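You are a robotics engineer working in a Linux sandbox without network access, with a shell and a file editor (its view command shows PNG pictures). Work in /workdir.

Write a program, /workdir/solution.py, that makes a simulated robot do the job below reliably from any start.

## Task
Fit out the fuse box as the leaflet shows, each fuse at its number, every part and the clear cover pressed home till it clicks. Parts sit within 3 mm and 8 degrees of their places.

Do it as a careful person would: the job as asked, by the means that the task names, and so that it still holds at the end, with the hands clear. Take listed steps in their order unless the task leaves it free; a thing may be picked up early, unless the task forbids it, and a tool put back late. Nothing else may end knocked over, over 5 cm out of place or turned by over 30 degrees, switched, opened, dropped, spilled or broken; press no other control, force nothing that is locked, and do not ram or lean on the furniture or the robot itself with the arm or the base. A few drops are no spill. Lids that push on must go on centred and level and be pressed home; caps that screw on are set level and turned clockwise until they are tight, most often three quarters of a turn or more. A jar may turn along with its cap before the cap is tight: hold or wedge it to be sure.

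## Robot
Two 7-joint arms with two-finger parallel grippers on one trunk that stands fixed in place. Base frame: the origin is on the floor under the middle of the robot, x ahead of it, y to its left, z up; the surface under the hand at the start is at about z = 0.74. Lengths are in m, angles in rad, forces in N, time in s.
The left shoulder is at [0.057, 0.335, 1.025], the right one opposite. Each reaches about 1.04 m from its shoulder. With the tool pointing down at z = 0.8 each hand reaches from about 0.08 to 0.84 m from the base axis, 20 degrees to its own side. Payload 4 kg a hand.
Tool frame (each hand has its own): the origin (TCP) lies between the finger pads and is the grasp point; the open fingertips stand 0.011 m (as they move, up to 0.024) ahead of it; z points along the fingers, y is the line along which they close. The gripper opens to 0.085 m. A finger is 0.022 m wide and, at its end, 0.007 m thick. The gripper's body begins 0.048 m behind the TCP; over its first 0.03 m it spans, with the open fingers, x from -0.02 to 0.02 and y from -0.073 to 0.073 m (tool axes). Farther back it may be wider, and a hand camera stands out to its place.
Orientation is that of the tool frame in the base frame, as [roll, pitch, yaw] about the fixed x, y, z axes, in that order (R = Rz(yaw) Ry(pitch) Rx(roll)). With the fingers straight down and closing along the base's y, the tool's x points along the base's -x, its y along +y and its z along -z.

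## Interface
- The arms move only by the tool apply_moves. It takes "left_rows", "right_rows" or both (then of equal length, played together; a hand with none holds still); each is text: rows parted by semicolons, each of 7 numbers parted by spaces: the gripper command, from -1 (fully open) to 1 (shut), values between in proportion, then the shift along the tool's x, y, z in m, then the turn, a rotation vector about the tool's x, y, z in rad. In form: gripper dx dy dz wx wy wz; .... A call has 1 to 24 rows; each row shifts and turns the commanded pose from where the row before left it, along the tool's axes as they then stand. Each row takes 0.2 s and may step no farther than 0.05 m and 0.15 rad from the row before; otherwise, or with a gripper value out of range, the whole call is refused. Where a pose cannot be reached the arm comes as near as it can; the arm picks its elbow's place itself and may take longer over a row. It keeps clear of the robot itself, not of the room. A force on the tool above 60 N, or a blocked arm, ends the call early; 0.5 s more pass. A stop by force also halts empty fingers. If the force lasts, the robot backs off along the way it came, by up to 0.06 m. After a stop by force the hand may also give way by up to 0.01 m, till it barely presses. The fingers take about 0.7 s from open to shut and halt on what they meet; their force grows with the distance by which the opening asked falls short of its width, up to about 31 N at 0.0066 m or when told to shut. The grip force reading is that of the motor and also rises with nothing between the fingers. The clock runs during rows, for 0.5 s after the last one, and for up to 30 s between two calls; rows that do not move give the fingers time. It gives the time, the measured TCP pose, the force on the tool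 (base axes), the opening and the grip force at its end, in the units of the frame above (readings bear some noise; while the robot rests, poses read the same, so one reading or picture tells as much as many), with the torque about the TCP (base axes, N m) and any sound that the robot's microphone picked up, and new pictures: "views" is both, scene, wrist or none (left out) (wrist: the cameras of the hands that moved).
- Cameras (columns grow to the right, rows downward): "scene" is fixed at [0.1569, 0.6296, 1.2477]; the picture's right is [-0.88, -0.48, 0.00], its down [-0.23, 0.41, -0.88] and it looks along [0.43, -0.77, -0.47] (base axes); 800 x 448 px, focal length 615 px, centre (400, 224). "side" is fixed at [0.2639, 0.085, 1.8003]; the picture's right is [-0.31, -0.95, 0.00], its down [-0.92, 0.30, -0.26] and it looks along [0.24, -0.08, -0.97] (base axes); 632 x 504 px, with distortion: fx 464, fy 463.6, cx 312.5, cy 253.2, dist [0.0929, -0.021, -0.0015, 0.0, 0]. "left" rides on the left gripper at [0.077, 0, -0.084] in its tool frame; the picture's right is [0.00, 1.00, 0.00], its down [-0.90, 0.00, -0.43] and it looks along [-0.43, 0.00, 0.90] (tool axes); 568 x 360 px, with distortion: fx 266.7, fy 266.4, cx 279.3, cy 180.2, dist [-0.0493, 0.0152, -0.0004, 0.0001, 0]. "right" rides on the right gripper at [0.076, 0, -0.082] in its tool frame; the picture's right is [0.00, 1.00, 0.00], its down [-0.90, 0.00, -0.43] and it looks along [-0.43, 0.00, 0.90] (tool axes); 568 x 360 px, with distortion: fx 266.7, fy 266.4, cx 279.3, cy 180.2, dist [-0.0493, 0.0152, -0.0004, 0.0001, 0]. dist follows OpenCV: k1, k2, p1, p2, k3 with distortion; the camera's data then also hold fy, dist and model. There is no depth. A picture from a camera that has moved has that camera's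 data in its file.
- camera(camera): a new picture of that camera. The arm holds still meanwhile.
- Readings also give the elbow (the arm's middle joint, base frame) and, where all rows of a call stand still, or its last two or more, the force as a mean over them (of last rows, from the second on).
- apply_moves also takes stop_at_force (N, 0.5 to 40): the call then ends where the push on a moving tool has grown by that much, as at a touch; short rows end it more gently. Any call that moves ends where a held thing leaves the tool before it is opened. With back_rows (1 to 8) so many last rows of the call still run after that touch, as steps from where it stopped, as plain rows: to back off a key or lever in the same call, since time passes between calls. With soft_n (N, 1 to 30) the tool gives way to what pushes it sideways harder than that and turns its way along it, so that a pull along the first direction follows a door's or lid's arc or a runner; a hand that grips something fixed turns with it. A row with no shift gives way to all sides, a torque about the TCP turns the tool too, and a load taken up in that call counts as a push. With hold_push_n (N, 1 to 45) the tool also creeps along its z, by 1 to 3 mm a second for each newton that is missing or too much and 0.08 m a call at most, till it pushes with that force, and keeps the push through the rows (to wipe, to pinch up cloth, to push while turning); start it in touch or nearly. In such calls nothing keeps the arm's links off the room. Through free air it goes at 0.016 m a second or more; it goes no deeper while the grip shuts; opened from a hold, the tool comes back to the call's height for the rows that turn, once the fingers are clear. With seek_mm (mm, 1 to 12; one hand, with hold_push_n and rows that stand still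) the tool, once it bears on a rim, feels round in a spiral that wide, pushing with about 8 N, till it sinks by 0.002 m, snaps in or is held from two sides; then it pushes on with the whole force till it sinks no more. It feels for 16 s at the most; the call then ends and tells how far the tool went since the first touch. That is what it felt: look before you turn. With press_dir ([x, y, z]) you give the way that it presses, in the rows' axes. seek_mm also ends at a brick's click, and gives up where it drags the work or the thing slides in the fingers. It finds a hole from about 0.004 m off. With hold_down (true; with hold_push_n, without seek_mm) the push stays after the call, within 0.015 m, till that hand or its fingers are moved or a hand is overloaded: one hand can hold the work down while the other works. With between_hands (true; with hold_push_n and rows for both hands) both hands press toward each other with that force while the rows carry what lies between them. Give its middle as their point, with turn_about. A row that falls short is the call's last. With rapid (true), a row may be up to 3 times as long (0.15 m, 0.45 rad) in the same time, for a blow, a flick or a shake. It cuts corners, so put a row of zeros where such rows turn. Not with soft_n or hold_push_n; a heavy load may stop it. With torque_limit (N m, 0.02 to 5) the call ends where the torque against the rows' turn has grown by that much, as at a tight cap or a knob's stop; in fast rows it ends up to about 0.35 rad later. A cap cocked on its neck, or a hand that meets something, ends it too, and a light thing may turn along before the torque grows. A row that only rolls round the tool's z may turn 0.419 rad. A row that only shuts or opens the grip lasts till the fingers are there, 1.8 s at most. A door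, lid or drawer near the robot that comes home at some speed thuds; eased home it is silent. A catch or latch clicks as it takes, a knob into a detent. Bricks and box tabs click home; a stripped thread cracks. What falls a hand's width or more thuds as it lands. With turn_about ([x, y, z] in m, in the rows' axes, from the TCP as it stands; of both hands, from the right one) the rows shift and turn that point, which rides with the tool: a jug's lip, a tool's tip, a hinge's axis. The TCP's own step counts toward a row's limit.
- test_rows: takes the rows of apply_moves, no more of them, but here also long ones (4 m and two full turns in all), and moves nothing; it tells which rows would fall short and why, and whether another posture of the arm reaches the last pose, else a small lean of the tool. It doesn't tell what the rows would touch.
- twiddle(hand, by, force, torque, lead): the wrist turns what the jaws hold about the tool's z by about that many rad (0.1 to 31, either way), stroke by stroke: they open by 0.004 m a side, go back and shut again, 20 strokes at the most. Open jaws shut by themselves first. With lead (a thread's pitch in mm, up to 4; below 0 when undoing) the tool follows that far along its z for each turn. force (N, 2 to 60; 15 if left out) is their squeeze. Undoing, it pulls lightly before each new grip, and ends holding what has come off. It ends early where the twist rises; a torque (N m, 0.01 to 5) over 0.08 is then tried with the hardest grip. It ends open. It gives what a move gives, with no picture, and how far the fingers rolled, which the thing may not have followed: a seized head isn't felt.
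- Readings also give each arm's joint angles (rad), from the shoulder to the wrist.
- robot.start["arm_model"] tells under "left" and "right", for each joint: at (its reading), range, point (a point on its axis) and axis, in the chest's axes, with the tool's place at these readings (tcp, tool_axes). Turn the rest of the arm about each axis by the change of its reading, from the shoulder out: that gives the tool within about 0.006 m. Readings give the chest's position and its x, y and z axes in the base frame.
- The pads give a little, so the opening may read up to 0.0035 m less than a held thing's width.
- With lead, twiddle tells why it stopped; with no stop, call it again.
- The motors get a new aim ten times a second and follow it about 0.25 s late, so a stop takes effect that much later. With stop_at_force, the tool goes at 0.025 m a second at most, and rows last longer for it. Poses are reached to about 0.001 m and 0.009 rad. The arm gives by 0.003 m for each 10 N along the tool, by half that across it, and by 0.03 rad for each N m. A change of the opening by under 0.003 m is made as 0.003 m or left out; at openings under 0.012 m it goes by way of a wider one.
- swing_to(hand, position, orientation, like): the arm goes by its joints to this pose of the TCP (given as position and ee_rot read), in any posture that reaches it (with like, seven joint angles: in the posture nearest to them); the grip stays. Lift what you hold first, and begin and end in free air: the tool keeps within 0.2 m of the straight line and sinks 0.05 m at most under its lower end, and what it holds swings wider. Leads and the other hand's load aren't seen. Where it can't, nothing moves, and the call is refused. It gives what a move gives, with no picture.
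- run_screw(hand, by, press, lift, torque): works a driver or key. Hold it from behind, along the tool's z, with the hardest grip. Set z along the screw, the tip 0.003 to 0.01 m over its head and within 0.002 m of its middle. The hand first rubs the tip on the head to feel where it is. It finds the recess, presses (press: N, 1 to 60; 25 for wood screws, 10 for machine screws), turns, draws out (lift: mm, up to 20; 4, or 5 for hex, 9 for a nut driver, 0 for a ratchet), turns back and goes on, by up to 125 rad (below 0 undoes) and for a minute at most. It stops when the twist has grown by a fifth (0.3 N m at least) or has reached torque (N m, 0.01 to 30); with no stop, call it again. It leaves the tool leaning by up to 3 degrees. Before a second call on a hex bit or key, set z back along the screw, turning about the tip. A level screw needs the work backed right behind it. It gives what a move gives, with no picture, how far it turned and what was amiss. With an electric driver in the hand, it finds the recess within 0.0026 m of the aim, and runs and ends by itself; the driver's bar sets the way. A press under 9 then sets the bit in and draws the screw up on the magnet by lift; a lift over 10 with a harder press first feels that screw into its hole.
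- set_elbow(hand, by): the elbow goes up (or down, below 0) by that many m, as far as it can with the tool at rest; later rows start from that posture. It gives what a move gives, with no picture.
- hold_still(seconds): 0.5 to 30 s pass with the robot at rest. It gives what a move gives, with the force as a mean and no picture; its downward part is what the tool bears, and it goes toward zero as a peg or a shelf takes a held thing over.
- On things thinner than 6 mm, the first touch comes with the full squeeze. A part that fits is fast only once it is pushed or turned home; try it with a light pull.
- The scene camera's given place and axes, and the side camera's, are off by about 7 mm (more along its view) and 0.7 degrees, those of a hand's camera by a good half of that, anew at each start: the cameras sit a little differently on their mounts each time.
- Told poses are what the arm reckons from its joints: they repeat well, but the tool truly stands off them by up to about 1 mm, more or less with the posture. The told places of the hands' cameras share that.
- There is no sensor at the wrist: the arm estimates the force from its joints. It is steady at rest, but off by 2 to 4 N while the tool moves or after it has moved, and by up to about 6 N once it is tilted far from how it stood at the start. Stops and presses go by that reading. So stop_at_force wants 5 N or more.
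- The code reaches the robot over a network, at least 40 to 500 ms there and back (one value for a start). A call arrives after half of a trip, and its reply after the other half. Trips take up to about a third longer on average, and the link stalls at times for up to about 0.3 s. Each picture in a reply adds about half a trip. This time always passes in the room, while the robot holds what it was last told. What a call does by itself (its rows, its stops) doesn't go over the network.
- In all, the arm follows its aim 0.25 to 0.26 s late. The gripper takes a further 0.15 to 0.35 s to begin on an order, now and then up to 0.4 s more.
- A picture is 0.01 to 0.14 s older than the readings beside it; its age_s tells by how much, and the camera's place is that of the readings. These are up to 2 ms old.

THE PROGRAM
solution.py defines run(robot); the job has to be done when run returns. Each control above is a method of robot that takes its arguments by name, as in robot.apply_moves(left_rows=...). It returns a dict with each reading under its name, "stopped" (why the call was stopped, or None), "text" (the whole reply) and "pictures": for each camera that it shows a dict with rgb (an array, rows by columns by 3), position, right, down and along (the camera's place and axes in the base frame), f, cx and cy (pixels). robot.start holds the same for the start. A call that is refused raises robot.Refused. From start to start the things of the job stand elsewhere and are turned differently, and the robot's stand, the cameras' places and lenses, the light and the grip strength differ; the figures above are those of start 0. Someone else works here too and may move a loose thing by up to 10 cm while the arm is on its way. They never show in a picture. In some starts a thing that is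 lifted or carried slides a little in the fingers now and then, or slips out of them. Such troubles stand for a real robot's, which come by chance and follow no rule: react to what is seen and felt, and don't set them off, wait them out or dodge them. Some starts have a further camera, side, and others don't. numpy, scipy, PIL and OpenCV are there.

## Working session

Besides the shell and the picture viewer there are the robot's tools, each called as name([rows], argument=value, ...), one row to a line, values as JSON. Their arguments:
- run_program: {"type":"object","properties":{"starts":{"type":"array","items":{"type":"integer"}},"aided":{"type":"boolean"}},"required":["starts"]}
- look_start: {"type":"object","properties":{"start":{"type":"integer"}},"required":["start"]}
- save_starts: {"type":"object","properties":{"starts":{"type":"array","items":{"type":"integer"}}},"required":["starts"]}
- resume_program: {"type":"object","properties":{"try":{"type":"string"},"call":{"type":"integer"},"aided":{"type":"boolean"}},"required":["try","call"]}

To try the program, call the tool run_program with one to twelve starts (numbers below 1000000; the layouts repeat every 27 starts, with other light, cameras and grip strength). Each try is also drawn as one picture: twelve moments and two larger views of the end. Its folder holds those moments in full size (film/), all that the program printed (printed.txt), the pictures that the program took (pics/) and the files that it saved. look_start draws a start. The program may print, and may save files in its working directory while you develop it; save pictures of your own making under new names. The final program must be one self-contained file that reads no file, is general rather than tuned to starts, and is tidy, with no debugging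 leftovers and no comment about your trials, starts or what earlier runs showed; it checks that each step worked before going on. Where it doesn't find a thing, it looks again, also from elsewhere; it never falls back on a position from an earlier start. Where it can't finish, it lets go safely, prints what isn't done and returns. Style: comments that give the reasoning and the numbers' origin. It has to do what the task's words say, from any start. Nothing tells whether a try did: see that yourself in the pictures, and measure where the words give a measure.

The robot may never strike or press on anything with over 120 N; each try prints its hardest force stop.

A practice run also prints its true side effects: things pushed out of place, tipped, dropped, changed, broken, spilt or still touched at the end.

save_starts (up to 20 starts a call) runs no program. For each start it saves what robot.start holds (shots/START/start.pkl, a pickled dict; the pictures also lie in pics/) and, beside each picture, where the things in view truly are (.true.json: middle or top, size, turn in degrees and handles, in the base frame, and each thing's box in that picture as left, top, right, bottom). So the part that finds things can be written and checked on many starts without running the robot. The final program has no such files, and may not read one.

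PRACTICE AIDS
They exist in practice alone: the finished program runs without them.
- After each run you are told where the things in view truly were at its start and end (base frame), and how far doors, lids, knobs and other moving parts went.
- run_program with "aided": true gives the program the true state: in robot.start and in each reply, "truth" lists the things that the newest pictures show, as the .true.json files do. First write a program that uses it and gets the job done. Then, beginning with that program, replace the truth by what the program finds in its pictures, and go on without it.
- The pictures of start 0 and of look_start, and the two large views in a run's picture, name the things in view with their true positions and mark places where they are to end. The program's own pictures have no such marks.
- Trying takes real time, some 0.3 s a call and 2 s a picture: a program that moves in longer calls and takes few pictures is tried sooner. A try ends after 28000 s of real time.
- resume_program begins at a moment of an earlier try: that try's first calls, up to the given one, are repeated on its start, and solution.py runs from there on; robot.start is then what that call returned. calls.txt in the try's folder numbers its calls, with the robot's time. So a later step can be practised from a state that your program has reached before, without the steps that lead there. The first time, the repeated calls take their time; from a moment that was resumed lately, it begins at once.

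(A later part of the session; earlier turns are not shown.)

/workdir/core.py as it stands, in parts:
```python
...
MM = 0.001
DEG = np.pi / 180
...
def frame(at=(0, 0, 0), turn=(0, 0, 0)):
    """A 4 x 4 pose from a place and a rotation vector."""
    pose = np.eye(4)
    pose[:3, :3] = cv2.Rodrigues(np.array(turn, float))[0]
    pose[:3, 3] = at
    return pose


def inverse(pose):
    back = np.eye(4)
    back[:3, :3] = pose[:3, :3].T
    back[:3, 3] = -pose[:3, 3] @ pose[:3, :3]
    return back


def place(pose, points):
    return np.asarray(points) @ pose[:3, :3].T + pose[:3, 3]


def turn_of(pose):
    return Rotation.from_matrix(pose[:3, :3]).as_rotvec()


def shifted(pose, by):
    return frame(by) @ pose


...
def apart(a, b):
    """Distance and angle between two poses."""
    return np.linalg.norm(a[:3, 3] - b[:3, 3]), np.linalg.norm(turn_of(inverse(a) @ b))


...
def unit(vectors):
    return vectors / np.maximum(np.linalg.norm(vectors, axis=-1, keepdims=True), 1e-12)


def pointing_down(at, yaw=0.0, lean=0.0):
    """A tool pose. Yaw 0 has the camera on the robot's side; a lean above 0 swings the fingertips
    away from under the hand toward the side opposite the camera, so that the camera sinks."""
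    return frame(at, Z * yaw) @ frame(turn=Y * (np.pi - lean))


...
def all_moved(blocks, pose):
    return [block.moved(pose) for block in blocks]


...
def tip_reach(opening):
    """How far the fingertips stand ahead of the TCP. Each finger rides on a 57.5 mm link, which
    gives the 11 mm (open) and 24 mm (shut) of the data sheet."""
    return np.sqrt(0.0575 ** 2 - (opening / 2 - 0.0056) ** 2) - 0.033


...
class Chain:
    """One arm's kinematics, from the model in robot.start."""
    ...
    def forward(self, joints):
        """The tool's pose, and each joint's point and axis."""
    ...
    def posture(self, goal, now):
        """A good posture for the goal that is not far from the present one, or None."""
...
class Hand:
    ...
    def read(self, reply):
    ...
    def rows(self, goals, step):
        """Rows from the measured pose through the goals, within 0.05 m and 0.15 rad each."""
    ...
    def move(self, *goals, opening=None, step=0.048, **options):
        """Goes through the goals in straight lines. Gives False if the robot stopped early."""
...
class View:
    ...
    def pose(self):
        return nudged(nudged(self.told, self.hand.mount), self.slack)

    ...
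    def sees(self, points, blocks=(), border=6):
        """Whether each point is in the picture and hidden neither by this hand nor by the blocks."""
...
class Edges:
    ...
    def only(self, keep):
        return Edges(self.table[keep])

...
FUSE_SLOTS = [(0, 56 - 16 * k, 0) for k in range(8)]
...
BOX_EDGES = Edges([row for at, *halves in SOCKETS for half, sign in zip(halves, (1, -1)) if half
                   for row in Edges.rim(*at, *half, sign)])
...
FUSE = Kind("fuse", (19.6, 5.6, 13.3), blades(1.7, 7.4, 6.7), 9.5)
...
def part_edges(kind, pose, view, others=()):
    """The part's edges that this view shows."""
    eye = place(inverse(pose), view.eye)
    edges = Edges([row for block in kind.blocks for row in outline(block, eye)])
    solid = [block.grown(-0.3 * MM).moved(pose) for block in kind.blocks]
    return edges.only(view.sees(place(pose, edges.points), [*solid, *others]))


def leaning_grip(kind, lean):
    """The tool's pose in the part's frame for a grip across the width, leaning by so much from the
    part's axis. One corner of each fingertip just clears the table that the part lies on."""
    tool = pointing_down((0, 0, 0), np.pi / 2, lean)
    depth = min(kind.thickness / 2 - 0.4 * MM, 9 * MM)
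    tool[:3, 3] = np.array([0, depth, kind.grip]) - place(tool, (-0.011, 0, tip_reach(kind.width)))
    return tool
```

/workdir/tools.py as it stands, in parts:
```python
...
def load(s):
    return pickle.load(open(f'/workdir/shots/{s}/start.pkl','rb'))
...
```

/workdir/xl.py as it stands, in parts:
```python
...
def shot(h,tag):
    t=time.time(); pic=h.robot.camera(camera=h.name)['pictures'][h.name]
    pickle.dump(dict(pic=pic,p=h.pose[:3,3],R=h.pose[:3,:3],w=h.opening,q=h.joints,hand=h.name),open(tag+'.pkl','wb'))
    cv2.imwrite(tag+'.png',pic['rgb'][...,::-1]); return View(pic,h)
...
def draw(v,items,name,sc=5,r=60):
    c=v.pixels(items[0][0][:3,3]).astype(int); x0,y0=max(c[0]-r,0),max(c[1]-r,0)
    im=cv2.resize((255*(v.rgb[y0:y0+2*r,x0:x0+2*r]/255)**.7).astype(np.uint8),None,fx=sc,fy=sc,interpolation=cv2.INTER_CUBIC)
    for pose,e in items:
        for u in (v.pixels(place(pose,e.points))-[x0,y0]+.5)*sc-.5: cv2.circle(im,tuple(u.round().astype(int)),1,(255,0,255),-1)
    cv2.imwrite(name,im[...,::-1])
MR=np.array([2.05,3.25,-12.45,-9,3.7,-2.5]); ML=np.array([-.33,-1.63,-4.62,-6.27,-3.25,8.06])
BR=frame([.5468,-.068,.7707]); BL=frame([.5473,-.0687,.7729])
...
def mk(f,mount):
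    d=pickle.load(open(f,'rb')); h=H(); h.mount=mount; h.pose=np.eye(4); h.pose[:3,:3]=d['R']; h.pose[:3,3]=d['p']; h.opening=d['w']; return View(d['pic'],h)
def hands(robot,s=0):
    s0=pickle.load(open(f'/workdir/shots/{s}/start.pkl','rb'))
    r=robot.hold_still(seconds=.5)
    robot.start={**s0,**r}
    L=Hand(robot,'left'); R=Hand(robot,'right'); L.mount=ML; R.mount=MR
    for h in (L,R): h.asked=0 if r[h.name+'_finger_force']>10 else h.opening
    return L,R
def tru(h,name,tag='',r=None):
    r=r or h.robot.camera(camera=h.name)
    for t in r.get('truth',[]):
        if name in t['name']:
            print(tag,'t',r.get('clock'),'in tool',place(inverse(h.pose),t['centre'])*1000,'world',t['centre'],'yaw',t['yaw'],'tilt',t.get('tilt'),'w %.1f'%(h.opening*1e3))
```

resume_program(try="010_start0", call=25, aided=true)

```text
start 0: the program ran to its end; ended at 71 s after 20 calls; force stops 0; side effects: fb fuse4 is still touched; picture: runs/012_start0/film.png
truly, at the start (base frame, m): green thirty amp fuse middle [0.756, 0.234, 0.743], turned 56.0 degrees; blue fifteen amp fuse middle [0.583, 0.177, 0.743], turned 93.0 degrees; red ten amp fuse middle [0.741, 0.06, 0.743], turned 106.0 degrees; orange five amp fuse middle [0.42, 0.156, 0.743], turned -147.0 degrees; yellow twenty amp fuse middle [0.471, 0.11, 0.743], turned 118.0 degrees; red ten amp fuse middle [0.677, 0.249, 0.743], turned -59.0 degrees; purple three amp fuse middle [0.72, 0.149, 0.743], turned -118.0 degrees; blue fifteen amp fuse middle [0.7, 0.206, 0.743], turned 154.0 degrees; black relay middle [0.464, -0.447, 0.747], turned 179.0 degrees; white relay middle [0.721, -0.059, 0.747], turned -70.0 degrees; white relay middle [0.604, -0.62, 0.747], turned 140.0 degrees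; black relay middle [0.808, -0.41, 0.747], turned 4.0 degrees; round flasher middle [0.424, -0.183, 0.754], turned -113.0 degrees; brown diode middle [0.658, -0.603, 0.745], turned -16.0 degrees; blue igniter middle [0.699, -0.345, 0.752], turned 26.0 degrees; clear fuse cover middle [0.824, 0.155, 0.753], turned 166.0 degrees
truly, at the end (base frame, m): green thirty amp fuse middle [0.756, 0.234, 0.743], turned 56.0 degrees; blue fifteen amp fuse middle [0.583, 0.177, 0.743], turned 93.0 degrees; red ten amp fuse middle [0.741, 0.06, 0.743], turned 106.0 degrees; orange five amp fuse middle [0.42, 0.156, 0.743], turned -147.0 degrees; yellow twenty amp fuse middle [0.444, -0.077, 0.811], turned -26.0 degrees; red ten amp fuse middle [0.677, 0.249, 0.743], turned -59.0 degrees; purple three amp fuse middle [0.72, 0.149, 0.743], turned -118.0 degrees; blue fifteen amp fuse middle [0.7, 0.206, 0.743], turned 154.0 degrees; black relay middle [0.464, -0.447, 0.747], turned 179.0 degrees; white relay middle [0.721, -0.059, 0.747], turned -70.0 degrees; white relay middle [0.604, -0.62, 0.747], turned 140.0 degrees; black relay middle [0.808, -0.41, 0.747], turned 4.0 degrees; round flasher middle [0.424, -0.183, 0.754], turned -113.0 degrees; brown diode middle [0.658, -0.603, 0.745], turned -16.0 degrees; blue igniter middle [0.699, -0.345, 0.752], turned 26.0 degrees; clear fuse cover middle [0.824, 0.155, 0.753], turned 166.0 degrees
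0 t None in tool [-5.33  0.6  28.94] world [0.42, 0.005, 0.803] yaw 87.0 tilt 88 w 19.5
held t None in tool [-5.19  0.4  28.98] world [0.42, 0.005, 0.803] yaw 87.0 tilt 88 w 19.5
up t None in tool [-4.12  0.12 28.48] world [0.451, -0.084, 0.812] yaw 90.0 tilt 29 w 19.5
roll t None in tool [-4.23  0.64 28.69] world [0.447, -0.084, 0.811] yaw 45.0 tilt 29 w 19.5
None
roll t None in tool [-4.94 -0.17 28.78] world [0.445, -0.08, 0.811] yaw 0.0 tilt 29 w 19.5
None
roll t None in tool [-4.53 -0.11 28.79] world [0.446, -0.078, 0.811] yaw -26.0 tilt 29 w 19.5
None
roll t None in tool [-5.85 -0.42 28.5 ] world [0.444, -0.077, 0.811] yaw -26.0 tilt 29 w 19.5
None
b t None in tool [-5.72 -0.16 28.8 ] world [0.444, -0.077, 0.811] yaw -26.0 tilt 29 w 19.5
None
low t None in tool [-5.72 -0.16 28.7 ] world [0.444, -0.077, 0.811] yaw -26.0 tilt 29 w 19.5
```

```bash
cd /workdir && cat > t3.py <<'EOF'
from xl import *
s0=pickle.load(open('shots/0/start.pkl','rb')); ch=Chain(s0,'right')
S=BR@frame(np.array(FUSE_SLOTS[4])*MM); G=inverse(leaning_grip(FUSE,30*DEG))
for f,dz,lift in [('runs/010_start0/r_up.pkl',.012,.03),('runs/011_start0/r3.pkl',.04,0)]:
    q0=pickle.load(open(f,'rb'))['q']; g=shifted(S@inverse(G),Z*dz); q=ch.posture(g,q0); print(q0,q)
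    for k in range(0,11):
        T=ch.forward(q0+(q-q0)*k/10)[0]; print((T@G)[:3,3]*1000+Z*lift*1000,T[:3,2])
EOF
python t3.py; cat runs/010_start0/calls.txt | sed -n 26,28p
```

```text
[-0.3   1.01 -0.59  2.13  1.64 -0.55 -0.13] [-0.14  0.85 -0.48  1.67 -0.28  0.6  -1.52]
[418.66   7.53 832.85] [ 0.    0.86 -0.51]
[477.77 -14.25 807.14] [ 0.14  0.79 -0.6 ]
[524.94 -43.2  786.11] [ 0.24  0.7  -0.68]
[558.82 -74.63 769.87] [ 0.3   0.59 -0.75]
[ 579.45 -103.91  758.38] [ 0.32  0.49 -0.81]
[ 588.08 -126.88  751.7 ] [ 0.31  0.41 -0.86]
[ 587.03 -140.27  750.11] [ 0.27  0.36 -0.89]
[ 579.26 -141.96  754.28] [ 0.2   0.34 -0.92]
[ 568.   -131.2   765.22] [ 0.13  0.36 -0.92]
[ 556.34 -108.64  784.25] [ 0.06  0.42 -0.91]
[546.82 -76.25 812.78] [ 0.    0.5  -0.87]
[-0.16  0.94 -0.2   1.83  1.9  -0.96 -2.58] [-0.13  0.8  -0.47  1.66 -0.3   0.66 -1.54]
[511.36 -47.8  817.31] [ 0.    0.87 -0.5 ]
[592.86 -54.99 816.18] [ 0.23  0.81 -0.53]
[659.77 -78.37 815.45] [ 0.41  0.72 -0.57]
[ 707.07 -111.5   812.01] [ 0.53  0.59 -0.61]
[ 732.21 -146.5   804.24] [ 0.59  0.46 -0.66]
[ 735.18 -175.38  792.56] [ 0.59  0.35 -0.73]
[ 718.3  -191.2   779.49] [ 0.53  0.27 -0.8 ]
[ 685.68 -189.25  769.37] [ 0.42  0.25 -0.87]
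[ 642.55 -167.81  767.63] [ 0.29  0.28 -0.91]
[ 594.51 -128.52  779.88] [ 0.14  0.37 -0.92]
[546.81 -76.17 810.74] [ 0.    0.5  -0.87]
26 43.9 s apply_moves
27 49.5 s apply_moves
28 51.4 s apply_moves
```

```bash
cd /workdir
cat >> xl.py <<'EOF'
def sweep(a,b,extra=0,n=None):
    za,zb=a[:3,2],b[:3,2]; ax=np.cross(za,zb); tilt=unit(ax)*np.arctan2(np.linalg.norm(ax),za@zb)
    roll=turn_of(inverse(frame(turn=tilt)@a)@b)[2]
    if extra: roll-=np.sign(roll)*2*np.pi
    n=n or int(max(np.hypot(roll,np.linalg.norm(tilt))/.14,apart(a,b)[0]/.045))+1; out=[]
    for k in range(1,n+1):
        T=frame(turn=tilt*k/n)@a@frame(turn=Z*roll*k/n); T[:3,3]=a[:3,3]+(b[:3,3]-a[:3,3])*k/n; out.append(T)
    return out
def trows(h,path):
    last=h.pose; rows=[]
    for T in path:
        c=inverse(last)@T; last=T; rows.append(' '.join(f'{v:.6f}' for v in (0,*c[:3,3],*turn_of(c))))
    return h.robot.test_rows(**{h.name+'_rows':'; '.join(rows)})
EOF
cat > solution.py <<'EOF'
import sys; sys.path.insert(0,'/workdir')
from xl import *
def run(robot):
    L,R=hands(robot); print(R.chain.low,R.chain.high)
    L.move(shifted(L.pose,(0,.2,.1)))
    S=BR@frame(np.array(FUSE_SLOTS[4])*MM)
    b=shifted(S@leaning_grip(FUSE,30*DEG),Z*.04)
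    for e in (0,1):
        t=time.time(); r=trows(R,sweep(R.pose,b,e,20)); print(r,time.time()-t)
EOF
```

```text
(no output)
```

resume_program(try="010_start0", call=25)

```text
start 0: the program ran to its end; ended at 45 s after 4 calls; force stops 0; side effects: fb fuse4 is still touched; picture: runs/013_start0/film.png
truly, at the start (base frame, m): green thirty amp fuse middle [0.756, 0.234, 0.743], turned 56.0 degrees; blue fifteen amp fuse middle [0.583, 0.177, 0.743], turned 93.0 degrees; red ten amp fuse middle [0.741, 0.06, 0.743], turned 106.0 degrees; orange five amp fuse middle [0.42, 0.156, 0.743], turned -147.0 degrees; yellow twenty amp fuse middle [0.471, 0.11, 0.743], turned 118.0 degrees; red ten amp fuse middle [0.677, 0.249, 0.743], turned -59.0 degrees; purple three amp fuse middle [0.72, 0.149, 0.743], turned -118.0 degrees; blue fifteen amp fuse middle [0.7, 0.206, 0.743], turned 154.0 degrees; black relay middle [0.464, -0.447, 0.747], turned 179.0 degrees; white relay middle [0.721, -0.059, 0.747], turned -70.0 degrees; white relay middle [0.604, -0.62, 0.747], turned 140.0 degrees; black relay middle [0.808, -0.41, 0.747], turned 4.0 degrees; round flasher middle [0.424, -0.183, 0.754], turned -113.0 degrees; brown diode middle [0.658, -0.603, 0.745], turned -16.0 degrees; blue igniter middle [0.699, -0.345, 0.752], turned 26.0 degrees; clear fuse cover middle [0.824, 0.155, 0.753], turned 166.0 degrees
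truly, at the end (base frame, m): green thirty amp fuse middle [0.756, 0.234, 0.743], turned 56.0 degrees; blue fifteen amp fuse middle [0.583, 0.177, 0.743], turned 93.0 degrees; red ten amp fuse middle [0.741, 0.06, 0.743], turned 106.0 degrees; orange five amp fuse middle [0.42, 0.156, 0.743], turned -147.0 degrees; yellow twenty amp fuse middle [0.42, 0.004, 0.803], turned 87.0 degrees; red ten amp fuse middle [0.677, 0.249, 0.743], turned -59.0 degrees; purple three amp fuse middle [0.72, 0.149, 0.743], turned -118.0 degrees; blue fifteen amp fuse middle [0.7, 0.206, 0.743], turned 154.0 degrees; black relay middle [0.464, -0.447, 0.747], turned 179.0 degrees; white relay middle [0.721, -0.059, 0.747], turned -70.0 degrees; white relay middle [0.604, -0.62, 0.747], turned 140.0 degrees; black relay middle [0.808, -0.41, 0.747], turned 4.0 degrees; round flasher middle [0.424, -0.183, 0.754], turned -113.0 degrees; brown diode middle [0.658, -0.603, 0.745], turned -16.0 degrees; blue igniter middle [0.699, -0.345, 0.752], turned 26.0 degrees; clear fuse cover middle [0.824, 0.155, 0.753], turned 166.0 degrees
[-3.05 -2.2  -3.05  0.03 -3.05 -2.04 -3.05] [3.05 2.2  3.05 2.53 3.05 2.04 3.05]
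{'stopped': None, 'text': 'right hand would fall short: row 16, 17, 18, 19, 20 (row 16: joint 7 at its end (1 is at the shoulder); short by 0.006 m and 0.14 rad; another posture of the arm reaches the last pose)', 'right hand would fall short': 'row 16, 17, 18, 19, 20 (row 16: joint 7 at its end (1 is at the shoulder); short by 0.006 m and 0.14 rad; another posture of the arm reaches the last pose)', 'pictures': {}} 1.4642176628112793
{'stopped': None, 'text': 'every row is in reach', 'every row is in reach': '', 'pictures': {}} 0.5490870475769043
```

```bash
cd /workdir && cat >> xl.py <<'EOF'
def go(h,goal,opening=None):
    for e in (0,1):
        p=sweep(h.pose,goal,e)
        if len(p)>24: t=sweep(h.pose,goal,e,24)
        else: t=p
        if 'every row' in trows(h,t)['text']:
            c=h.reply['clock']; ok=h.move(*p,opening=opening); d=apart(h.pose,goal)
            if d[0]>.002 or d[1]>.015 or not ok: print('go err %.1f %.0f'%(d[0]*1e3,d[1]*1e3),h.reply['stopped'])
            return True
    print('no way',goal[:3,3]); return False
def sp(h,tag,S,G):
    P=inverse(S)@h.pose@G; r=h.reply
    extra=[l for l in r['text'].split('\n') if not l.startswith(('left','right','chest','clock','stops so'))]
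    print(tag,P[:3,3]*1000,turn_of(P)/DEG,'w %.1f'%(h.opening*1e3),'F',h.force,'t',r['clock'],[e[:70] for e in extra])
EOF
cat > solution.py <<'EOF'
import sys; sys.path.insert(0,'/workdir')
from xl import *
def run(robot):
    L,R=hands(robot)
    L.move(shifted(L.pose,(0,.2,.1)))
    S=BR@frame(np.array(FUSE_SLOTS[4])*MM); g=leaning_grip(FUSE,30*DEG); G=inverse(g)
    go(R,shifted(S@g,Z*.04)); R.move(shifted(S@g,Z*.012),step=.015); sp(R,'hover',S,G); shot(R,'hover')
    for dy in (-4,-3,-2,-1,0):
        R.move(shifted(S@g,(0,dy*MM,.009))); sp(R,'over',S,G)
        R.move(shifted(S@g,(0,dy*MM,0.0)),step=.0015,stop_at_force=5); sp(R,f'poke {dy}',S,G); shot(R,f'poke{dy}')
        R.move(shifted(R.pose,Z*.006)); tru(R,'yellow')
EOF
```

```text
(no output)
```

resume_program(try="010_start0", call=25, aided=true)

```text
start 0: the program ran to its end; ended at 74 s after 32 calls; force stops 0; side effects: fb fuse4 is still touched; picture: runs/014_start0/film.png
truly, at the start (base frame, m): green thirty amp fuse middle [0.756, 0.234, 0.743], turned 56.0 degrees; blue fifteen amp fuse middle [0.583, 0.177, 0.743], turned 93.0 degrees; red ten amp fuse middle [0.741, 0.06, 0.743], turned 106.0 degrees; orange five amp fuse middle [0.42, 0.156, 0.743], turned -147.0 degrees; yellow twenty amp fuse middle [0.471, 0.11, 0.743], turned 118.0 degrees; red ten amp fuse middle [0.677, 0.249, 0.743], turned -59.0 degrees; purple three amp fuse middle [0.72, 0.149, 0.743], turned -118.0 degrees; blue fifteen amp fuse middle [0.7, 0.206, 0.743], turned 154.0 degrees; black relay middle [0.464, -0.447, 0.747], turned 179.0 degrees; white relay middle [0.721, -0.059, 0.747], turned -70.0 degrees; white relay middle [0.604, -0.62, 0.747], turned 140.0 degrees; black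 relay middle [0.808, -0.41, 0.747], turned 4.0 degrees; round flasher middle [0.424, -0.183, 0.754], turned -113.0 degrees; brown diode middle [0.658, -0.603, 0.745], turned -16.0 degrees; blue igniter middle [0.699, -0.345, 0.752], turned 26.0 degrees; clear fuse cover middle [0.824, 0.155, 0.753], turned 166.0 degrees
truly, at the end (base frame, m): green thirty amp fuse middle [0.756, 0.234, 0.743], turned 56.0 degrees; blue fifteen amp fuse middle [0.583, 0.177, 0.743], turned 93.0 degrees; red ten amp fuse middle [0.741, 0.06, 0.743], turned 106.0 degrees; orange five amp fuse middle [0.42, 0.156, 0.743], turned -147.0 degrees; yellow twenty amp fuse middle [0.548, -0.076, 0.787], turned -90.0 degrees; red ten amp fuse middle [0.677, 0.249, 0.743], turned -59.0 degrees; purple three amp fuse middle [0.72, 0.149, 0.743], turned -118.0 degrees; blue fifteen amp fuse middle [0.7, 0.206, 0.743], turned 154.0 degrees; black relay middle [0.464, -0.447, 0.747], turned 179.0 degrees; white relay middle [0.721, -0.059, 0.747], turned -70.0 degrees; white relay middle [0.604, -0.62, 0.747], turned 140.0 degrees; black relay middle [0.808, -0.41, 0.747], turned 4.0 degrees; round flasher middle [0.424, -0.183, 0.754], turned -113.0 degrees; brown diode middle [0.658, -0.603, 0.745], turned -16.0 degrees; blue igniter middle [0.699, -0.345, 0.752], turned 26.0 degrees; clear fuse cover middle [0.824, 0.155, 0.753], turned 166.0 degrees
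hover [-0.26  0.08 11.88] [ 0.2  -0.28 -0.06] w 19.5 F [-0.8  1.3 -0.9] t 51.4 []
over [ 0.17 -4.09  9.12] [ 0.02  0.18 -0.14] w 19.5 F [-1.   1.3 -0.7] t 52.8 []
poke -4 [ 0.47 -3.89  7.72] [ 0.02  0.18 -0.14] w 19.5 F [ 0.   0.3 -0.7] t 54.6 ['stopped in row 5 (right hand): the force on the tool changed by as muc']
 t None in tool [-5.78 -0.22 28.17] world [0.547, -0.08, 0.788] yaw -90.0 tilt 2 w 19.5
over [ 0.08 -3.34  8.56] [ 0.14 -0.18  0.29] w 19.5 F [-0.8  0.7 -0.9] t 57.4 []
poke -3 [ 0.68 -3.34  7.66] [ 0.14 -0.18  0.29] w 19.5 F [-0.8  1.  -1.1] t 58.9 ['stopped in row 4 (right hand): the force on the tool changed by as muc']
 t None in tool [-4.9  -0.06 28.4 ] world [0.547, -0.08, 0.787] yaw -90.0 tilt 2 w 19.5
over [ 0.02 -2.39  9.65] [-0.21  0.28 -0.14] w 19.5 F [-0.7  0.9 -1.4] t 61.6 []
poke -2 [ 0.32 -2.19  7.65] [-0.21  0.28 -0.14] w 19.5 F [-0.1 -0.3 -1.3] t 63.2 ['stopped in row 4 (right hand): the force on the tool changed by as muc']
 t None in tool [-6.17 -0.26 28.07] world [0.547, -0.078, 0.788] yaw -90.0 tilt 1 w 19.5
over [-0.14 -0.77  9.04] [ 0.08 -0.18 -0.23] w 19.5 F [-0.1  0.3 -2. ] t 66.0 []
poke -1 [-0.04 -0.17  8.32] [ 0.31 -0.18 -0.23] w 19.5 F [-0.3  1.4 -1.5] t 67.4 ['stopped in row 3 (right hand): the force on the tool changed by as muc']
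 t None in tool [-5.54 -0.56 28.38] world [0.547, -0.077, 0.788] yaw -90.0 tilt 2 w 19.5
over [ 0.88 -0.37  9.79] [-0.38 -0.02  0.38] w 19.5 F [-0.3  0.8 -1.3] t 70.2 []
poke 0 [ 0.53 -0.09  6.92] [ 0.02 -0.03  0.26] w 19.5 F [-0.7  0.7  0. ] t 72.1 ['stopped in row 6 (right hand): the force on the tool changed by as muc']
 t None in tool [-6.21 -1.28 28.42] world [0.548, -0.076, 0.787] yaw -90.0 tilt 2 w 19.5
```

```bash
cd /workdir && cat > t2.py <<'EOF'
from xl import *
import sys
D=sys.argv[1]
G=inverse(leaning_grip(FUSE,30*DEG))
ims=[]
for n in sys.argv[2:]:
    v=mk(D+'/'+n+'.pkl',MR); P=v.tool@G
    e=BOX_EDGES.only(v.sees(place(BR,BOX_EDGES.points),all_moved(FUSE.blocks,P)))
    draw(v,[(P,part_edges(FUSE,P,v)),(BR,e)],'tmp/b.png',sc=6,r=45); ims.append(cv2.imread('tmp/b.png'))
while len(ims)%3: ims.append(ims[0]*0)
cv2.imwrite('tmp/a.png',np.vstack([np.hstack(ims[k:k+3]) for k in range(0,len(ims),3)]))
EOF
python t2.py runs/014_start0 hover poke-4 poke-3 poke-2 poke-1 poke0; tail -22 runs/014_start0/calls.txt | tr '\n' ';'
```

```text
36 56.0 s apply_moves;37 56.3 s camera;38 57.4 s apply_moves;39 58.9 s apply_moves;40 59.2 s camera;41 60.3 s apply_moves;42 60.5 s camera;43 61.6 s apply_moves;44 63.2 s apply_moves;45 63.5 s camera;46 64.6 s apply_moves;47 64.9 s camera;48 66.0 s apply_moves;49 67.4 s apply_moves;50 67.7 s camera;51 68.8 s apply_moves;52 69.1 s camera;53 70.2 s apply_moves;54 72.1 s apply_moves;55 72.4 s camera;56 73.5 s apply_moves;57 73.8 s camera;
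```

View /workdir/tmp/a.png

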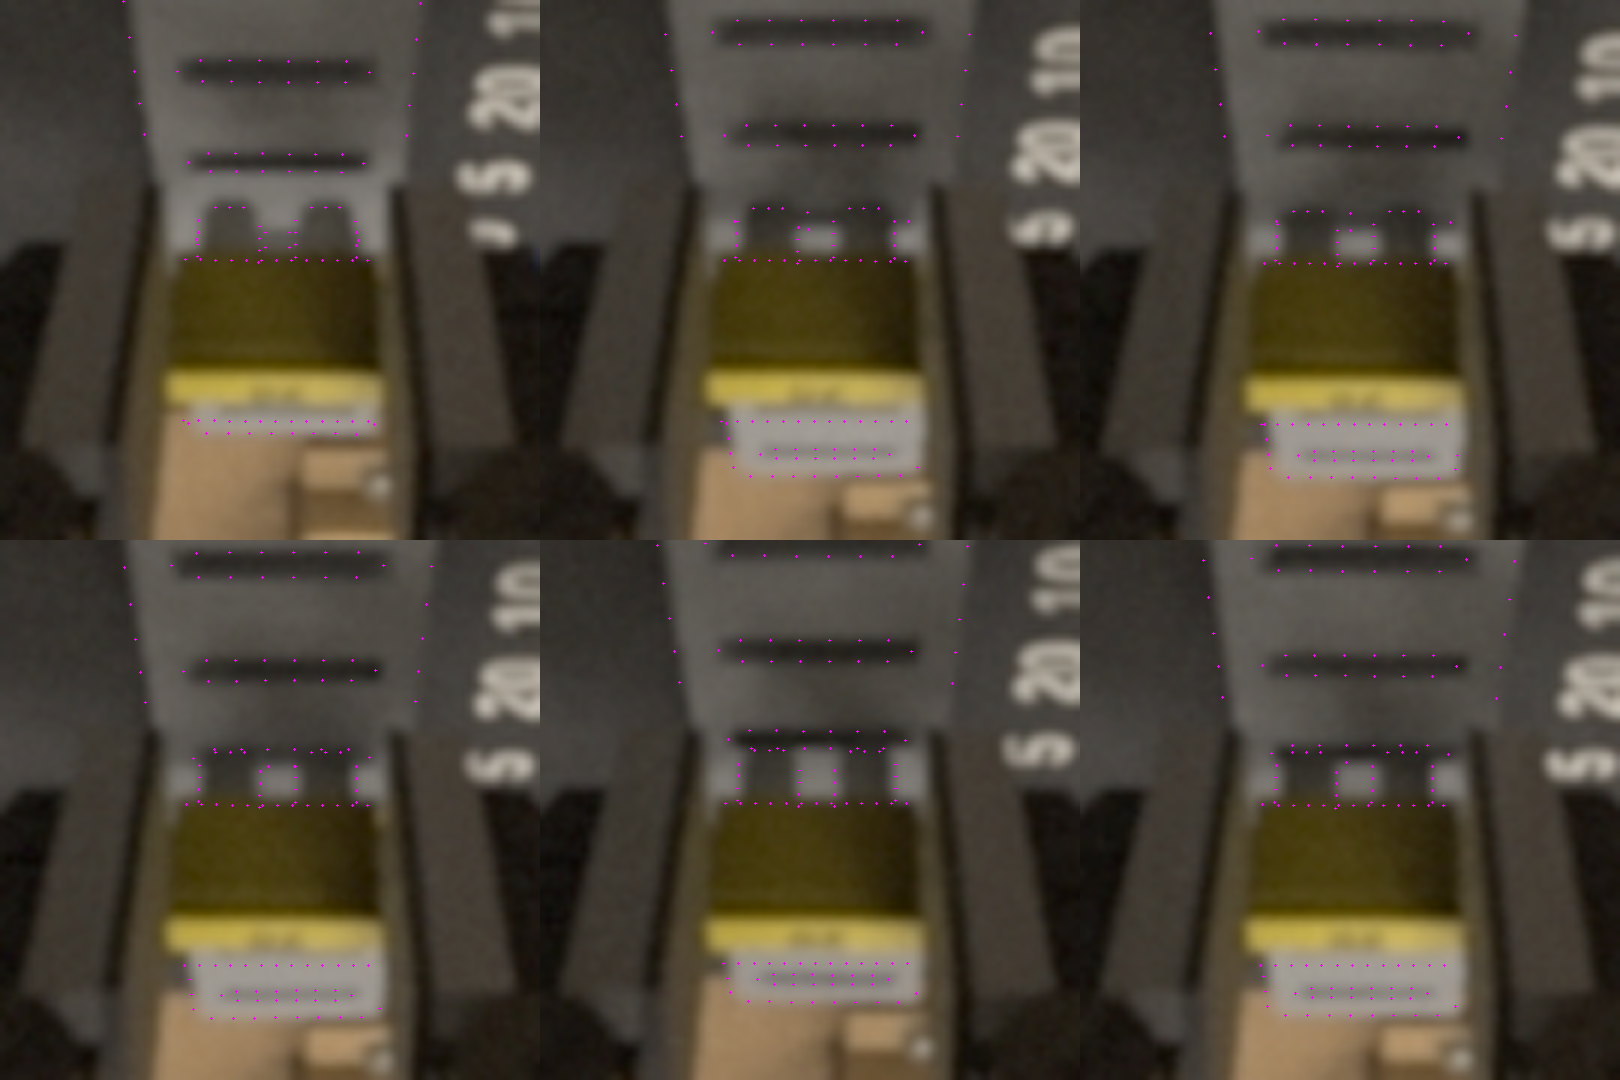

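```bash
cd /workdir && cat > solution.py <<'EOF'
import sys; sys.path.insert(0,'/workdir')
from xl import *
def run(robot):
    L,R=hands(robot)
    S=BR@frame(np.array(FUSE_SLOTS[4])*MM); g=leaning_grip(FUSE,30*DEG); G=inverse(g)
    R.move(shifted(S@g,(0,0,.012))); R.move(shifted(S@g,(0,0,.008))); sp(R,'over',S,G)
    for k in range(7):
        r=robot.apply_moves(right_rows='1 %f %f %f 0 0 0'%tuple(g[:3,:3].T@(-Z*.0015))); R.read(r); sp(R,f'step {k}',S,G); shot(R,f's{k}')
    tru(R,'yellow')
    R.move(opening=.026); sp(R,'open',S,G); tru(R,'yellow')
    R.move(shifted(R.pose,Z*.02)); tru(R,'yellow'); shot(R,'left')
EOF
```

```text
(no output)
```

resume_program(try="014_start0", call=53, aided=true)

```text
start 0: the program ran to its end; ended at 89 s after 23 calls; force stops 0; side effects: none; picture: runs/015_start0/film.png
truly, at the start (base frame, m): green thirty amp fuse middle [0.756, 0.234, 0.743], turned 56.0 degrees; blue fifteen amp fuse middle [0.583, 0.177, 0.743], turned 93.0 degrees; red ten amp fuse middle [0.741, 0.06, 0.743], turned 106.0 degrees; orange five amp fuse middle [0.42, 0.156, 0.743], turned -147.0 degrees; yellow twenty amp fuse middle [0.471, 0.11, 0.743], turned 118.0 degrees; red ten amp fuse middle [0.677, 0.249, 0.743], turned -59.0 degrees; purple three amp fuse middle [0.72, 0.149, 0.743], turned -118.0 degrees; blue fifteen amp fuse middle [0.7, 0.206, 0.743], turned 154.0 degrees; black relay middle [0.464, -0.447, 0.747], turned 179.0 degrees; white relay middle [0.721, -0.059, 0.747], turned -70.0 degrees; white relay middle [0.604, -0.62, 0.747], turned 140.0 degrees; black relay middle [0.808, -0.41, 0.747], turned 4.0 degrees; round flasher middle [0.424, -0.183, 0.754], turned -113.0 degrees; brown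 diode middle [0.658, -0.603, 0.745], turned -16.0 degrees; blue igniter middle [0.699, -0.345, 0.752], turned 26.0 degrees; clear fuse cover middle [0.824, 0.155, 0.753], turned 166.0 degrees
truly, at the end (base frame, m): green thirty amp fuse middle [0.756, 0.234, 0.743], turned 56.0 degrees; blue fifteen amp fuse middle [0.583, 0.177, 0.743], turned 93.0 degrees; red ten amp fuse middle [0.741, 0.06, 0.743], turned 106.0 degrees; orange five amp fuse middle [0.42, 0.156, 0.743], turned -147.0 degrees; yellow twenty amp fuse middle [0.548, -0.076, 0.779], turned -90.0 degrees; red ten amp fuse middle [0.677, 0.249, 0.743], turned -59.0 degrees; purple three amp fuse middle [0.72, 0.149, 0.743], turned -118.0 degrees; blue fifteen amp fuse middle [0.7, 0.206, 0.743], turned 154.0 degrees; black relay middle [0.464, -0.447, 0.747], turned 179.0 degrees; white relay middle [0.721, -0.059, 0.747], turned -70.0 degrees; white relay middle [0.604, -0.62, 0.747], turned 140.0 degrees; black relay middle [0.808, -0.41, 0.747], turned 4.0 degrees; round flasher middle [0.424, -0.183, 0.754], turned -113.0 degrees; brown diode middle [0.658, -0.603, 0.745], turned -16.0 degrees; blue igniter middle [0.699, -0.345, 0.752], turned 26.0 degrees; clear fuse cover middle [0.824, 0.155, 0.753], turned 166.0 degrees
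over [ 0.15 -0.17  8.44] [0.08 0.28 0.38] w 19.5 F [-0.5  1.3 -0.9] t 73.4 []
step 0 [ 0.35 -0.52  7.18] [0.19 0.28 0.38] w 19.5 F [-0.3  1.1  0.7] t 74.4 []
step 1 [ 0.45 -0.52  6.68] [0.19 0.28 0.38] w 19.5 F [-0.8  1.3  2.1] t 75.8 []
step 2 [ 0.65 -0.37  6.52] [0.31 0.28 0.38] w 19.5 F [-1.4  0.9  4.3] t 77.2 []
step 3 [ 0.78 -0.34  6.14] [0.37 0.08 0.26] w 19.5 F [-1.   1.5  5.8] t 78.5 []
step 4 [ 0.79 -0.29  5.58] [0.48 0.02 0.29] w 19.5 F [-1.8  1.3  8.1] t 79.9 []
step 5 [ 0.69 -0.24  5.52] [ 0.6  -0.03  0.37] w 19.5 F [-2.8  0.7 11.5] t 81.3 []
step 6 [ 0.61 -0.29  5.36] [ 0.71 -0.13  0.43] w 19.5 F [-3.5  0.4 13.4] t 82.7 []
 t None in tool [-5.06 -0.59 28.48] world [0.548, -0.077, 0.779] yaw -90.0 tilt 3 w 19.5
open [ 0.49 -0.29  5.36] [ 0.71 -0.03  0.37] w 25.7 F [-0.4  1.5 -1.5] t 86.2 []
 t None in tool [-5.92 -0.72 28.99] world [0.548, -0.076, 0.779] yaw -90.0 tilt 2 w 25.7
 t None in tool [-0.67 -1.23 39.68] world [0.548, -0.076, 0.779] yaw -90.0 tilt 2 w 25.7
```

```bash
cd /workdir && tail -9 runs/015_start0/calls.txt; cat > solution.py <<'EOF'
import sys; sys.path.insert(0,'/workdir')
from xl import *
def run(robot):
    L,R=hands(robot)
    S=BR@frame(np.array(FUSE_SLOTS[4])*MM); g=leaning_grip(FUSE,30*DEG); G=inverse(g)
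    for k in range(9):
        r=robot.apply_moves(right_rows='1 %f %f %f 0 0 0'%tuple(g[:3,:3].T@(-Z*.0015))); R.read(r); sp(R,f'step {k}',S,G)
        if k%2==0: tru(R,'yellow')
    R.move(opening=.026); sp(R,'open',S,G); tru(R,'yellow')
    R.move(shifted(R.pose,Z*.02)); tru(R,'yellow'); shot(R,'left')
EOF
```

```text
68 81.5 s camera
69 82.7 s apply_moves
70 82.9 s camera
71 83.4 s camera
72 86.2 s apply_moves
73 86.5 s camera
74 87.6 s apply_moves
75 87.9 s camera
76 88.4 s camera
```

resume_program(try="015_start0", call=70, aided=true)

```text
start 0: the program ran to its end; ended at 100 s after 20 calls; force stops 0; side effects: none; picture: runs/016_start0/film.png
truly, at the start (base frame, m): green thirty amp fuse middle [0.756, 0.234, 0.743], turned 56.0 degrees; blue fifteen amp fuse middle [0.583, 0.177, 0.743], turned 93.0 degrees; red ten amp fuse middle [0.741, 0.06, 0.743], turned 106.0 degrees; orange five amp fuse middle [0.42, 0.156, 0.743], turned -147.0 degrees; yellow twenty amp fuse middle [0.471, 0.11, 0.743], turned 118.0 degrees; red ten amp fuse middle [0.677, 0.249, 0.743], turned -59.0 degrees; purple three amp fuse middle [0.72, 0.149, 0.743], turned -118.0 degrees; blue fifteen amp fuse middle [0.7, 0.206, 0.743], turned 154.0 degrees; black relay middle [0.464, -0.447, 0.747], turned 179.0 degrees; white relay middle [0.721, -0.059, 0.747], turned -70.0 degrees; white relay middle [0.604, -0.62, 0.747], turned 140.0 degrees; black relay middle [0.808, -0.41, 0.747], turned 4.0 degrees; round flasher middle [0.424, -0.183, 0.754], turned -113.0 degrees; brown diode middle [0.658, -0.603, 0.745], turned -16.0 degrees; blue igniter middle [0.699, -0.345, 0.752], turned 26.0 degrees; clear fuse cover middle [0.824, 0.155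, 0.753], turned 166.0 degrees
truly, at the end (base frame, m): green thirty amp fuse middle [0.756, 0.234, 0.743], turned 56.0 degrees; blue fifteen amp fuse middle [0.583, 0.177, 0.743], turned 93.0 degrees; red ten amp fuse middle [0.741, 0.06, 0.743], turned 106.0 degrees; orange five amp fuse middle [0.42, 0.156, 0.743], turned -147.0 degrees; yellow twenty amp fuse middle [0.548, -0.076, 0.777], turned -90.0 degrees; red ten amp fuse middle [0.677, 0.249, 0.743], turned -59.0 degrees; purple three amp fuse middle [0.72, 0.149, 0.743], turned -118.0 degrees; blue fifteen amp fuse middle [0.7, 0.206, 0.743], turned 154.0 degrees; black relay middle [0.464, -0.447, 0.747], turned 179.0 degrees; white relay middle [0.721, -0.059, 0.747], turned -70.0 degrees; white relay middle [0.604, -0.62, 0.747], turned 140.0 degrees; black relay middle [0.808, -0.41, 0.747], turned 4.0 degrees; round flasher middle [0.424, -0.183, 0.754], turned -113.0 degrees; brown diode middle [0.658, -0.603, 0.745], turned -16.0 degrees; blue igniter middle [0.699, -0.345, 0.752], turned 26.0 degrees; clear fuse cover middle [0.824, 0.155, 0.753], turned 166.0 degrees
step 0 [ 0.34 -0.49  5.16] [ 0.71 -0.02  0.49] w 19.5 F [-5.1 -1.1 16. ] t 85.4 []
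 t None in tool [-5.33 -0.86 28.41] world [0.548, -0.077, 0.779] yaw -90.0 tilt 3 w 19.5
step 1 [ 0.53 -0.14  2.14] [0.37 0.28 0.44] w 19.5 F [-3.6 -0.4 15.1] t 86.7 []
step 2 [ 0.54 -0.12  2.16] [0.42 0.18 0.55] w 19.5 F [-3.3 -0.5 16.9] t 87.7 []
 t None in tool [-6.36 -0.65 27.86] world [0.548, -0.076, 0.777] yaw -90.0 tilt 3 w 19.5
step 3 [ 0.44 -0.12  2.16] [0.42 0.18 0.55] w 19.5 F [-4.3 -1.1 20.4] t 89.1 []
step 4 [ 0.55 -0.09  2.18] [0.48 0.18 0.49] w 19.5 F [-5.2 -0.4 22.2] t 90.1 []
 t None in tool [-6.34 -0.63 27.86] world [0.548, -0.076, 0.777] yaw -90.0 tilt 3 w 19.5
step 5 [ 0.52 -0.04  2.22] [0.6  0.18 0.61] w 19.5 F [-6.1 -1.  26.1] t 91.4 []
step 6 [ 0.52 -0.09  2.18] [0.48 0.18 0.61] w 19.5 F [-6.6 -1.2 27.7] t 92.4 []
 t None in tool [-6.34 -0.67 27.86] world [0.548, -0.076, 0.777] yaw -90.0 tilt 3 w 19.5
step 7 [ 0.58 -0.04  2.12] [0.6  0.08 0.55] w 19.5 F [-7.6 -1.8 31.3] t 93.8 []
step 8 [ 0.48 -0.04  2.12] [0.6  0.08 0.55] w 19.5 F [-8.5 -2.5 34.7] t 94.8 []
 t None in tool [-6.33 -0.72 27.79] world [0.548, -0.076, 0.777] yaw -90.0 tilt 3 w 19.5
open [0.96 0.06 1.72] [0.59 0.33 0.58] w 25.7 F [-0.3  0.7 -0.9] t 97.4 []
 t None in tool [-6.45 -0.21 27.4 ] world [0.548, -0.076, 0.777] yaw -90.0 tilt 1 w 25.7
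 t None in tool [-6.34 -0.84 29.56] world [0.548, -0.076, 0.777] yaw -90.0 tilt 1 w 25.7
```

```bash
cd /workdir && tail -3 runs/016_start0/calls.txt; cat > solution.py <<'EOF'
import sys; sys.path.insert(0,'/workdir')
from xl import *
def run(robot):
    L,R=hands(robot)
    S=BR@frame(np.array(FUSE_SLOTS[4])*MM)
    g=pointing_down((0,0,.0133+tip_reach(0)),np.pi/2); G=inverse(g)
    R.move(shifted(R.pose,Z*.01),opening=0); R.move(shifted(S@g,Z*.02)); shot(R,'above'); R.move(shifted(S@g,Z*.005),step=.008); sp(R,'over',S,G)
    for k in range(10):
        r=robot.apply_moves(right_rows='1 0 0 0.0015 0 0 0'); R.read(r); sp(R,f'step {k}',S,G)
    tru(R,'yellow')
    R.move(shifted(R.pose,Z*.02)); tru(R,'yellow'); shot(R,'left'); print(R.reply['text'])
EOF
```

```text
88 98.8 s apply_moves
89 99.1 s camera
90 99.4 s camera
```

resume_program(try="016_start0", call=88, aided=true)

```text
start 0: the program ran to its end; ended at 117 s after 19 calls; force stops 0; side effects: none; picture: runs/017_start0/film.png
truly, at the start (base frame, m): green thirty amp fuse middle [0.756, 0.234, 0.743], turned 56.0 degrees; blue fifteen amp fuse middle [0.583, 0.177, 0.743], turned 93.0 degrees; red ten amp fuse middle [0.741, 0.06, 0.743], turned 106.0 degrees; orange five amp fuse middle [0.42, 0.156, 0.743], turned -147.0 degrees; yellow twenty amp fuse middle [0.471, 0.11, 0.743], turned 118.0 degrees; red ten amp fuse middle [0.677, 0.249, 0.743], turned -59.0 degrees; purple three amp fuse middle [0.72, 0.149, 0.743], turned -118.0 degrees; blue fifteen amp fuse middle [0.7, 0.206, 0.743], turned 154.0 degrees; black relay middle [0.464, -0.447, 0.747], turned 179.0 degrees; white relay middle [0.721, -0.059, 0.747], turned -70.0 degrees; white relay middle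 [0.604, -0.62, 0.747], turned 140.0 degrees; black relay middle [0.808, -0.41, 0.747], turned 4.0 degrees; round flasher middle [0.424, -0.183, 0.754], turned -113.0 degrees; brown diode middle [0.658, -0.603, 0.745], turned -16.0 degrees; blue igniter middle [0.699, -0.345, 0.752], turned 26.0 degrees; clear fuse cover middle [0.824, 0.155, 0.753], turned 166.0 degrees
truly, at the end (base frame, m): green thirty amp fuse middle [0.756, 0.234, 0.743], turned 56.0 degrees; blue fifteen amp fuse middle [0.583, 0.177, 0.743], turned 93.0 degrees; red ten amp fuse middle [0.741, 0.06, 0.743], turned 106.0 degrees; orange five amp fuse middle [0.42, 0.156, 0.743], turned -147.0 degrees; yellow twenty amp fuse middle [0.548, -0.076, 0.775], turned -90.0 degrees; red ten amp fuse middle [0.677, 0.249, 0.743], turned -59.0 degrees; purple three amp fuse middle [0.72, 0.149, 0.743], turned -118.0 degrees; blue fifteen amp fuse middle [0.7, 0.206, 0.743], turned 154.0 degrees; black relay middle [0.464, -0.447, 0.747], turned 179.0 degrees; white relay middle [0.721, -0.059, 0.747], turned -70.0 degrees; white relay middle [0.604, -0.62, 0.747], turned 140.0 degrees; black relay middle [0.808, -0.41, 0.747], turned 4.0 degrees; round flasher middle [0.424, -0.183, 0.754], turned -113.0 degrees; brown diode middle [0.658, -0.603, 0.745], turned -16.0 degrees; blue igniter middle [0.699, -0.345, 0.752], turned 26.0 degrees; clear fuse cover middle [0.824, 0.155, 0.753], turned 166.0 degrees
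over [ 0.63 -0.32  4.87] [ 0.11 -0.21 -0.01] w 0.0 F [ 0.8  0.  -0.8] t 104.8 []
step 0 [ 0.93 -0.62  4.07] [ 0.11 -0.21 -0.01] w 0.0 F [ 1.2  0.  -0.5] t 105.8 []
step 1 [0.83 0.35 1.67] [ 0.23 -0.21 -0.01] w 0.0 F [ 0.5  0.1 -0.1] t 106.7 []
step 2 [0.83 0.45 1.57] [ 0.23 -0.21 -0.01] w 0.0 F [0.1 0.1 1.2] t 107.7 []
step 3 [0.93 0.55 1.47] [ 0.23 -0.21 -0.01] w 0.0 F [-0.8 -0.2  5. ] t 108.7 []
step 4 [1.71 0.95 0.97] [ 0.23 -0.32 -0.01] w 0.0 F [-0.3 -0.5  5.4] t 109.7 ['heard: snap']
step 5 [ 1.11  0.55 -0.03] [ 0.23 -0.32 -0.01] w 0.0 F [-1.4 -0.7  7.6] t 110.6 []
step 6 [ 0.75  0.55 -0.43] [ 0.23 -0.38 -0.01] w 0.0 F [-1.4 -0.8  9.7] t 111.6 []
step 7 [ 0.91  0.81 -0.53] [ 0.17 -0.32  0.05] w 0.0 F [-3.  -1.6 12.2] t 112.5 []
step 8 [ 0.75  0.59 -0.33] [ 0.29 -0.38 -0.01] w 0.0 F [-2.7 -0.9 13.5] t 113.5 []
step 9 [ 0.81  0.85 -0.53] [ 0.23 -0.32 -0.01] w 0.0 F [-4.8 -2.1 17.5] t 114.5 []
 t None in tool [ 0.83 -0.42 32.7 ] world [0.548, -0.076, 0.775] yaw -90.0 tilt 2 w 0.0
 t None in tool [-0.11 -0.55 42.5 ] world [0.548, -0.076, 0.775] yaw -90.0 tilt 0 w 0.0
clock: 115.8
left_position: [0.4203, 0.2807, 0.9545]
left_ee_rot: [3.14, 0.433, 1.571]
left_wrist_force: [0.4, 0.8, 1.5]
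left_torque: [0.16, 0.09, 0.07]
left_gripper_width: 0.0356
left_finger_force: 0.1
left_joint angles: [-0.215, 0.29, 0.01, 1.941, -0.489, 1.066, -1.073]
left_elbow: [0.176, 0.3611, 1.4279]
right_position: [0.5473, -0.0762, 0.8175]
right_ee_rot: [-3.138, 0.002, -1.569]
right_wrist_force: [-0.7, -0.4, -1.1]
right_torque: [0.08, -0.04, 0.02]
right_gripper_width: 0.0
right_finger_force: 24.8
right_joint angles: [0.728, 0.82, 0.443, 1.449, 2.747, -0.956, 1.391]
right_elbow: [0.2948, -0.1279, 1.309]
right joints allow a turn about the tool's z of: [4.887, -1.745]
chest position: [-0.0, 0.0001, 1.0247]
chest axes: [[1.0, 0.0, 0.0], [0.0, 1.0, 0.0], [0.0, 0.0, 1.0]]
stops so far: 2, the hardest at 70 N
```

```bash
cd /workdir
cat > solution.py <<'EOF'
import sys; sys.path.insert(0,'/workdir')
from xl import *
def run(robot):
    L,R=hands(robot)
    S=BR@frame(np.array(FUSE_SLOTS[4])*MM); g=leaning_grip(FUSE,30*DEG); G=inverse(g)
    for dx,dy in [(0,0),(-.7,0),(-.7,.7),(-.7,1.4),(-.7,2.1),(-.7,-.7),(-.7,-1.4),(-1.5,.5),(-2.3,.5),(0,.7),(.8,.7)]:
        R.move(shifted(S@g,(dx*MM,dy*MM,.016)))
        R.move(shifted(S@g,(dx*MM,dy*MM,.0085)),step=.004); a=(inverse(S)@R.pose@G)[:3,3]*1000
        R.move(shifted(R.pose,-Z*.0075),step=.002); sp(R,f'{dx} {dy} from {a}',S,G)
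    tru(R,'yellow')
    for dx,dy in [(0,-2.5),(2,2.5)]:
        R.move(shifted(S@g,(dx*MM,dy*MM,.016)))
        R.move(shifted(S@g,(dx*MM,dy*MM,.0085)),step=.004)
        R.read(robot.apply_moves(right_rows='1 0 0 0 0 0 0;1 0 0 0 0 0 0',hold_push_n=12,seek_mm=4,press_dir=list(g[:3,:3].T@-Z))); sp(R,f'seek {dx} {dy}',S,G); print(R.reply['text'].split('\n')[-2:]); tru(R,'yellow')
EOF
```

```text
(no output)
```

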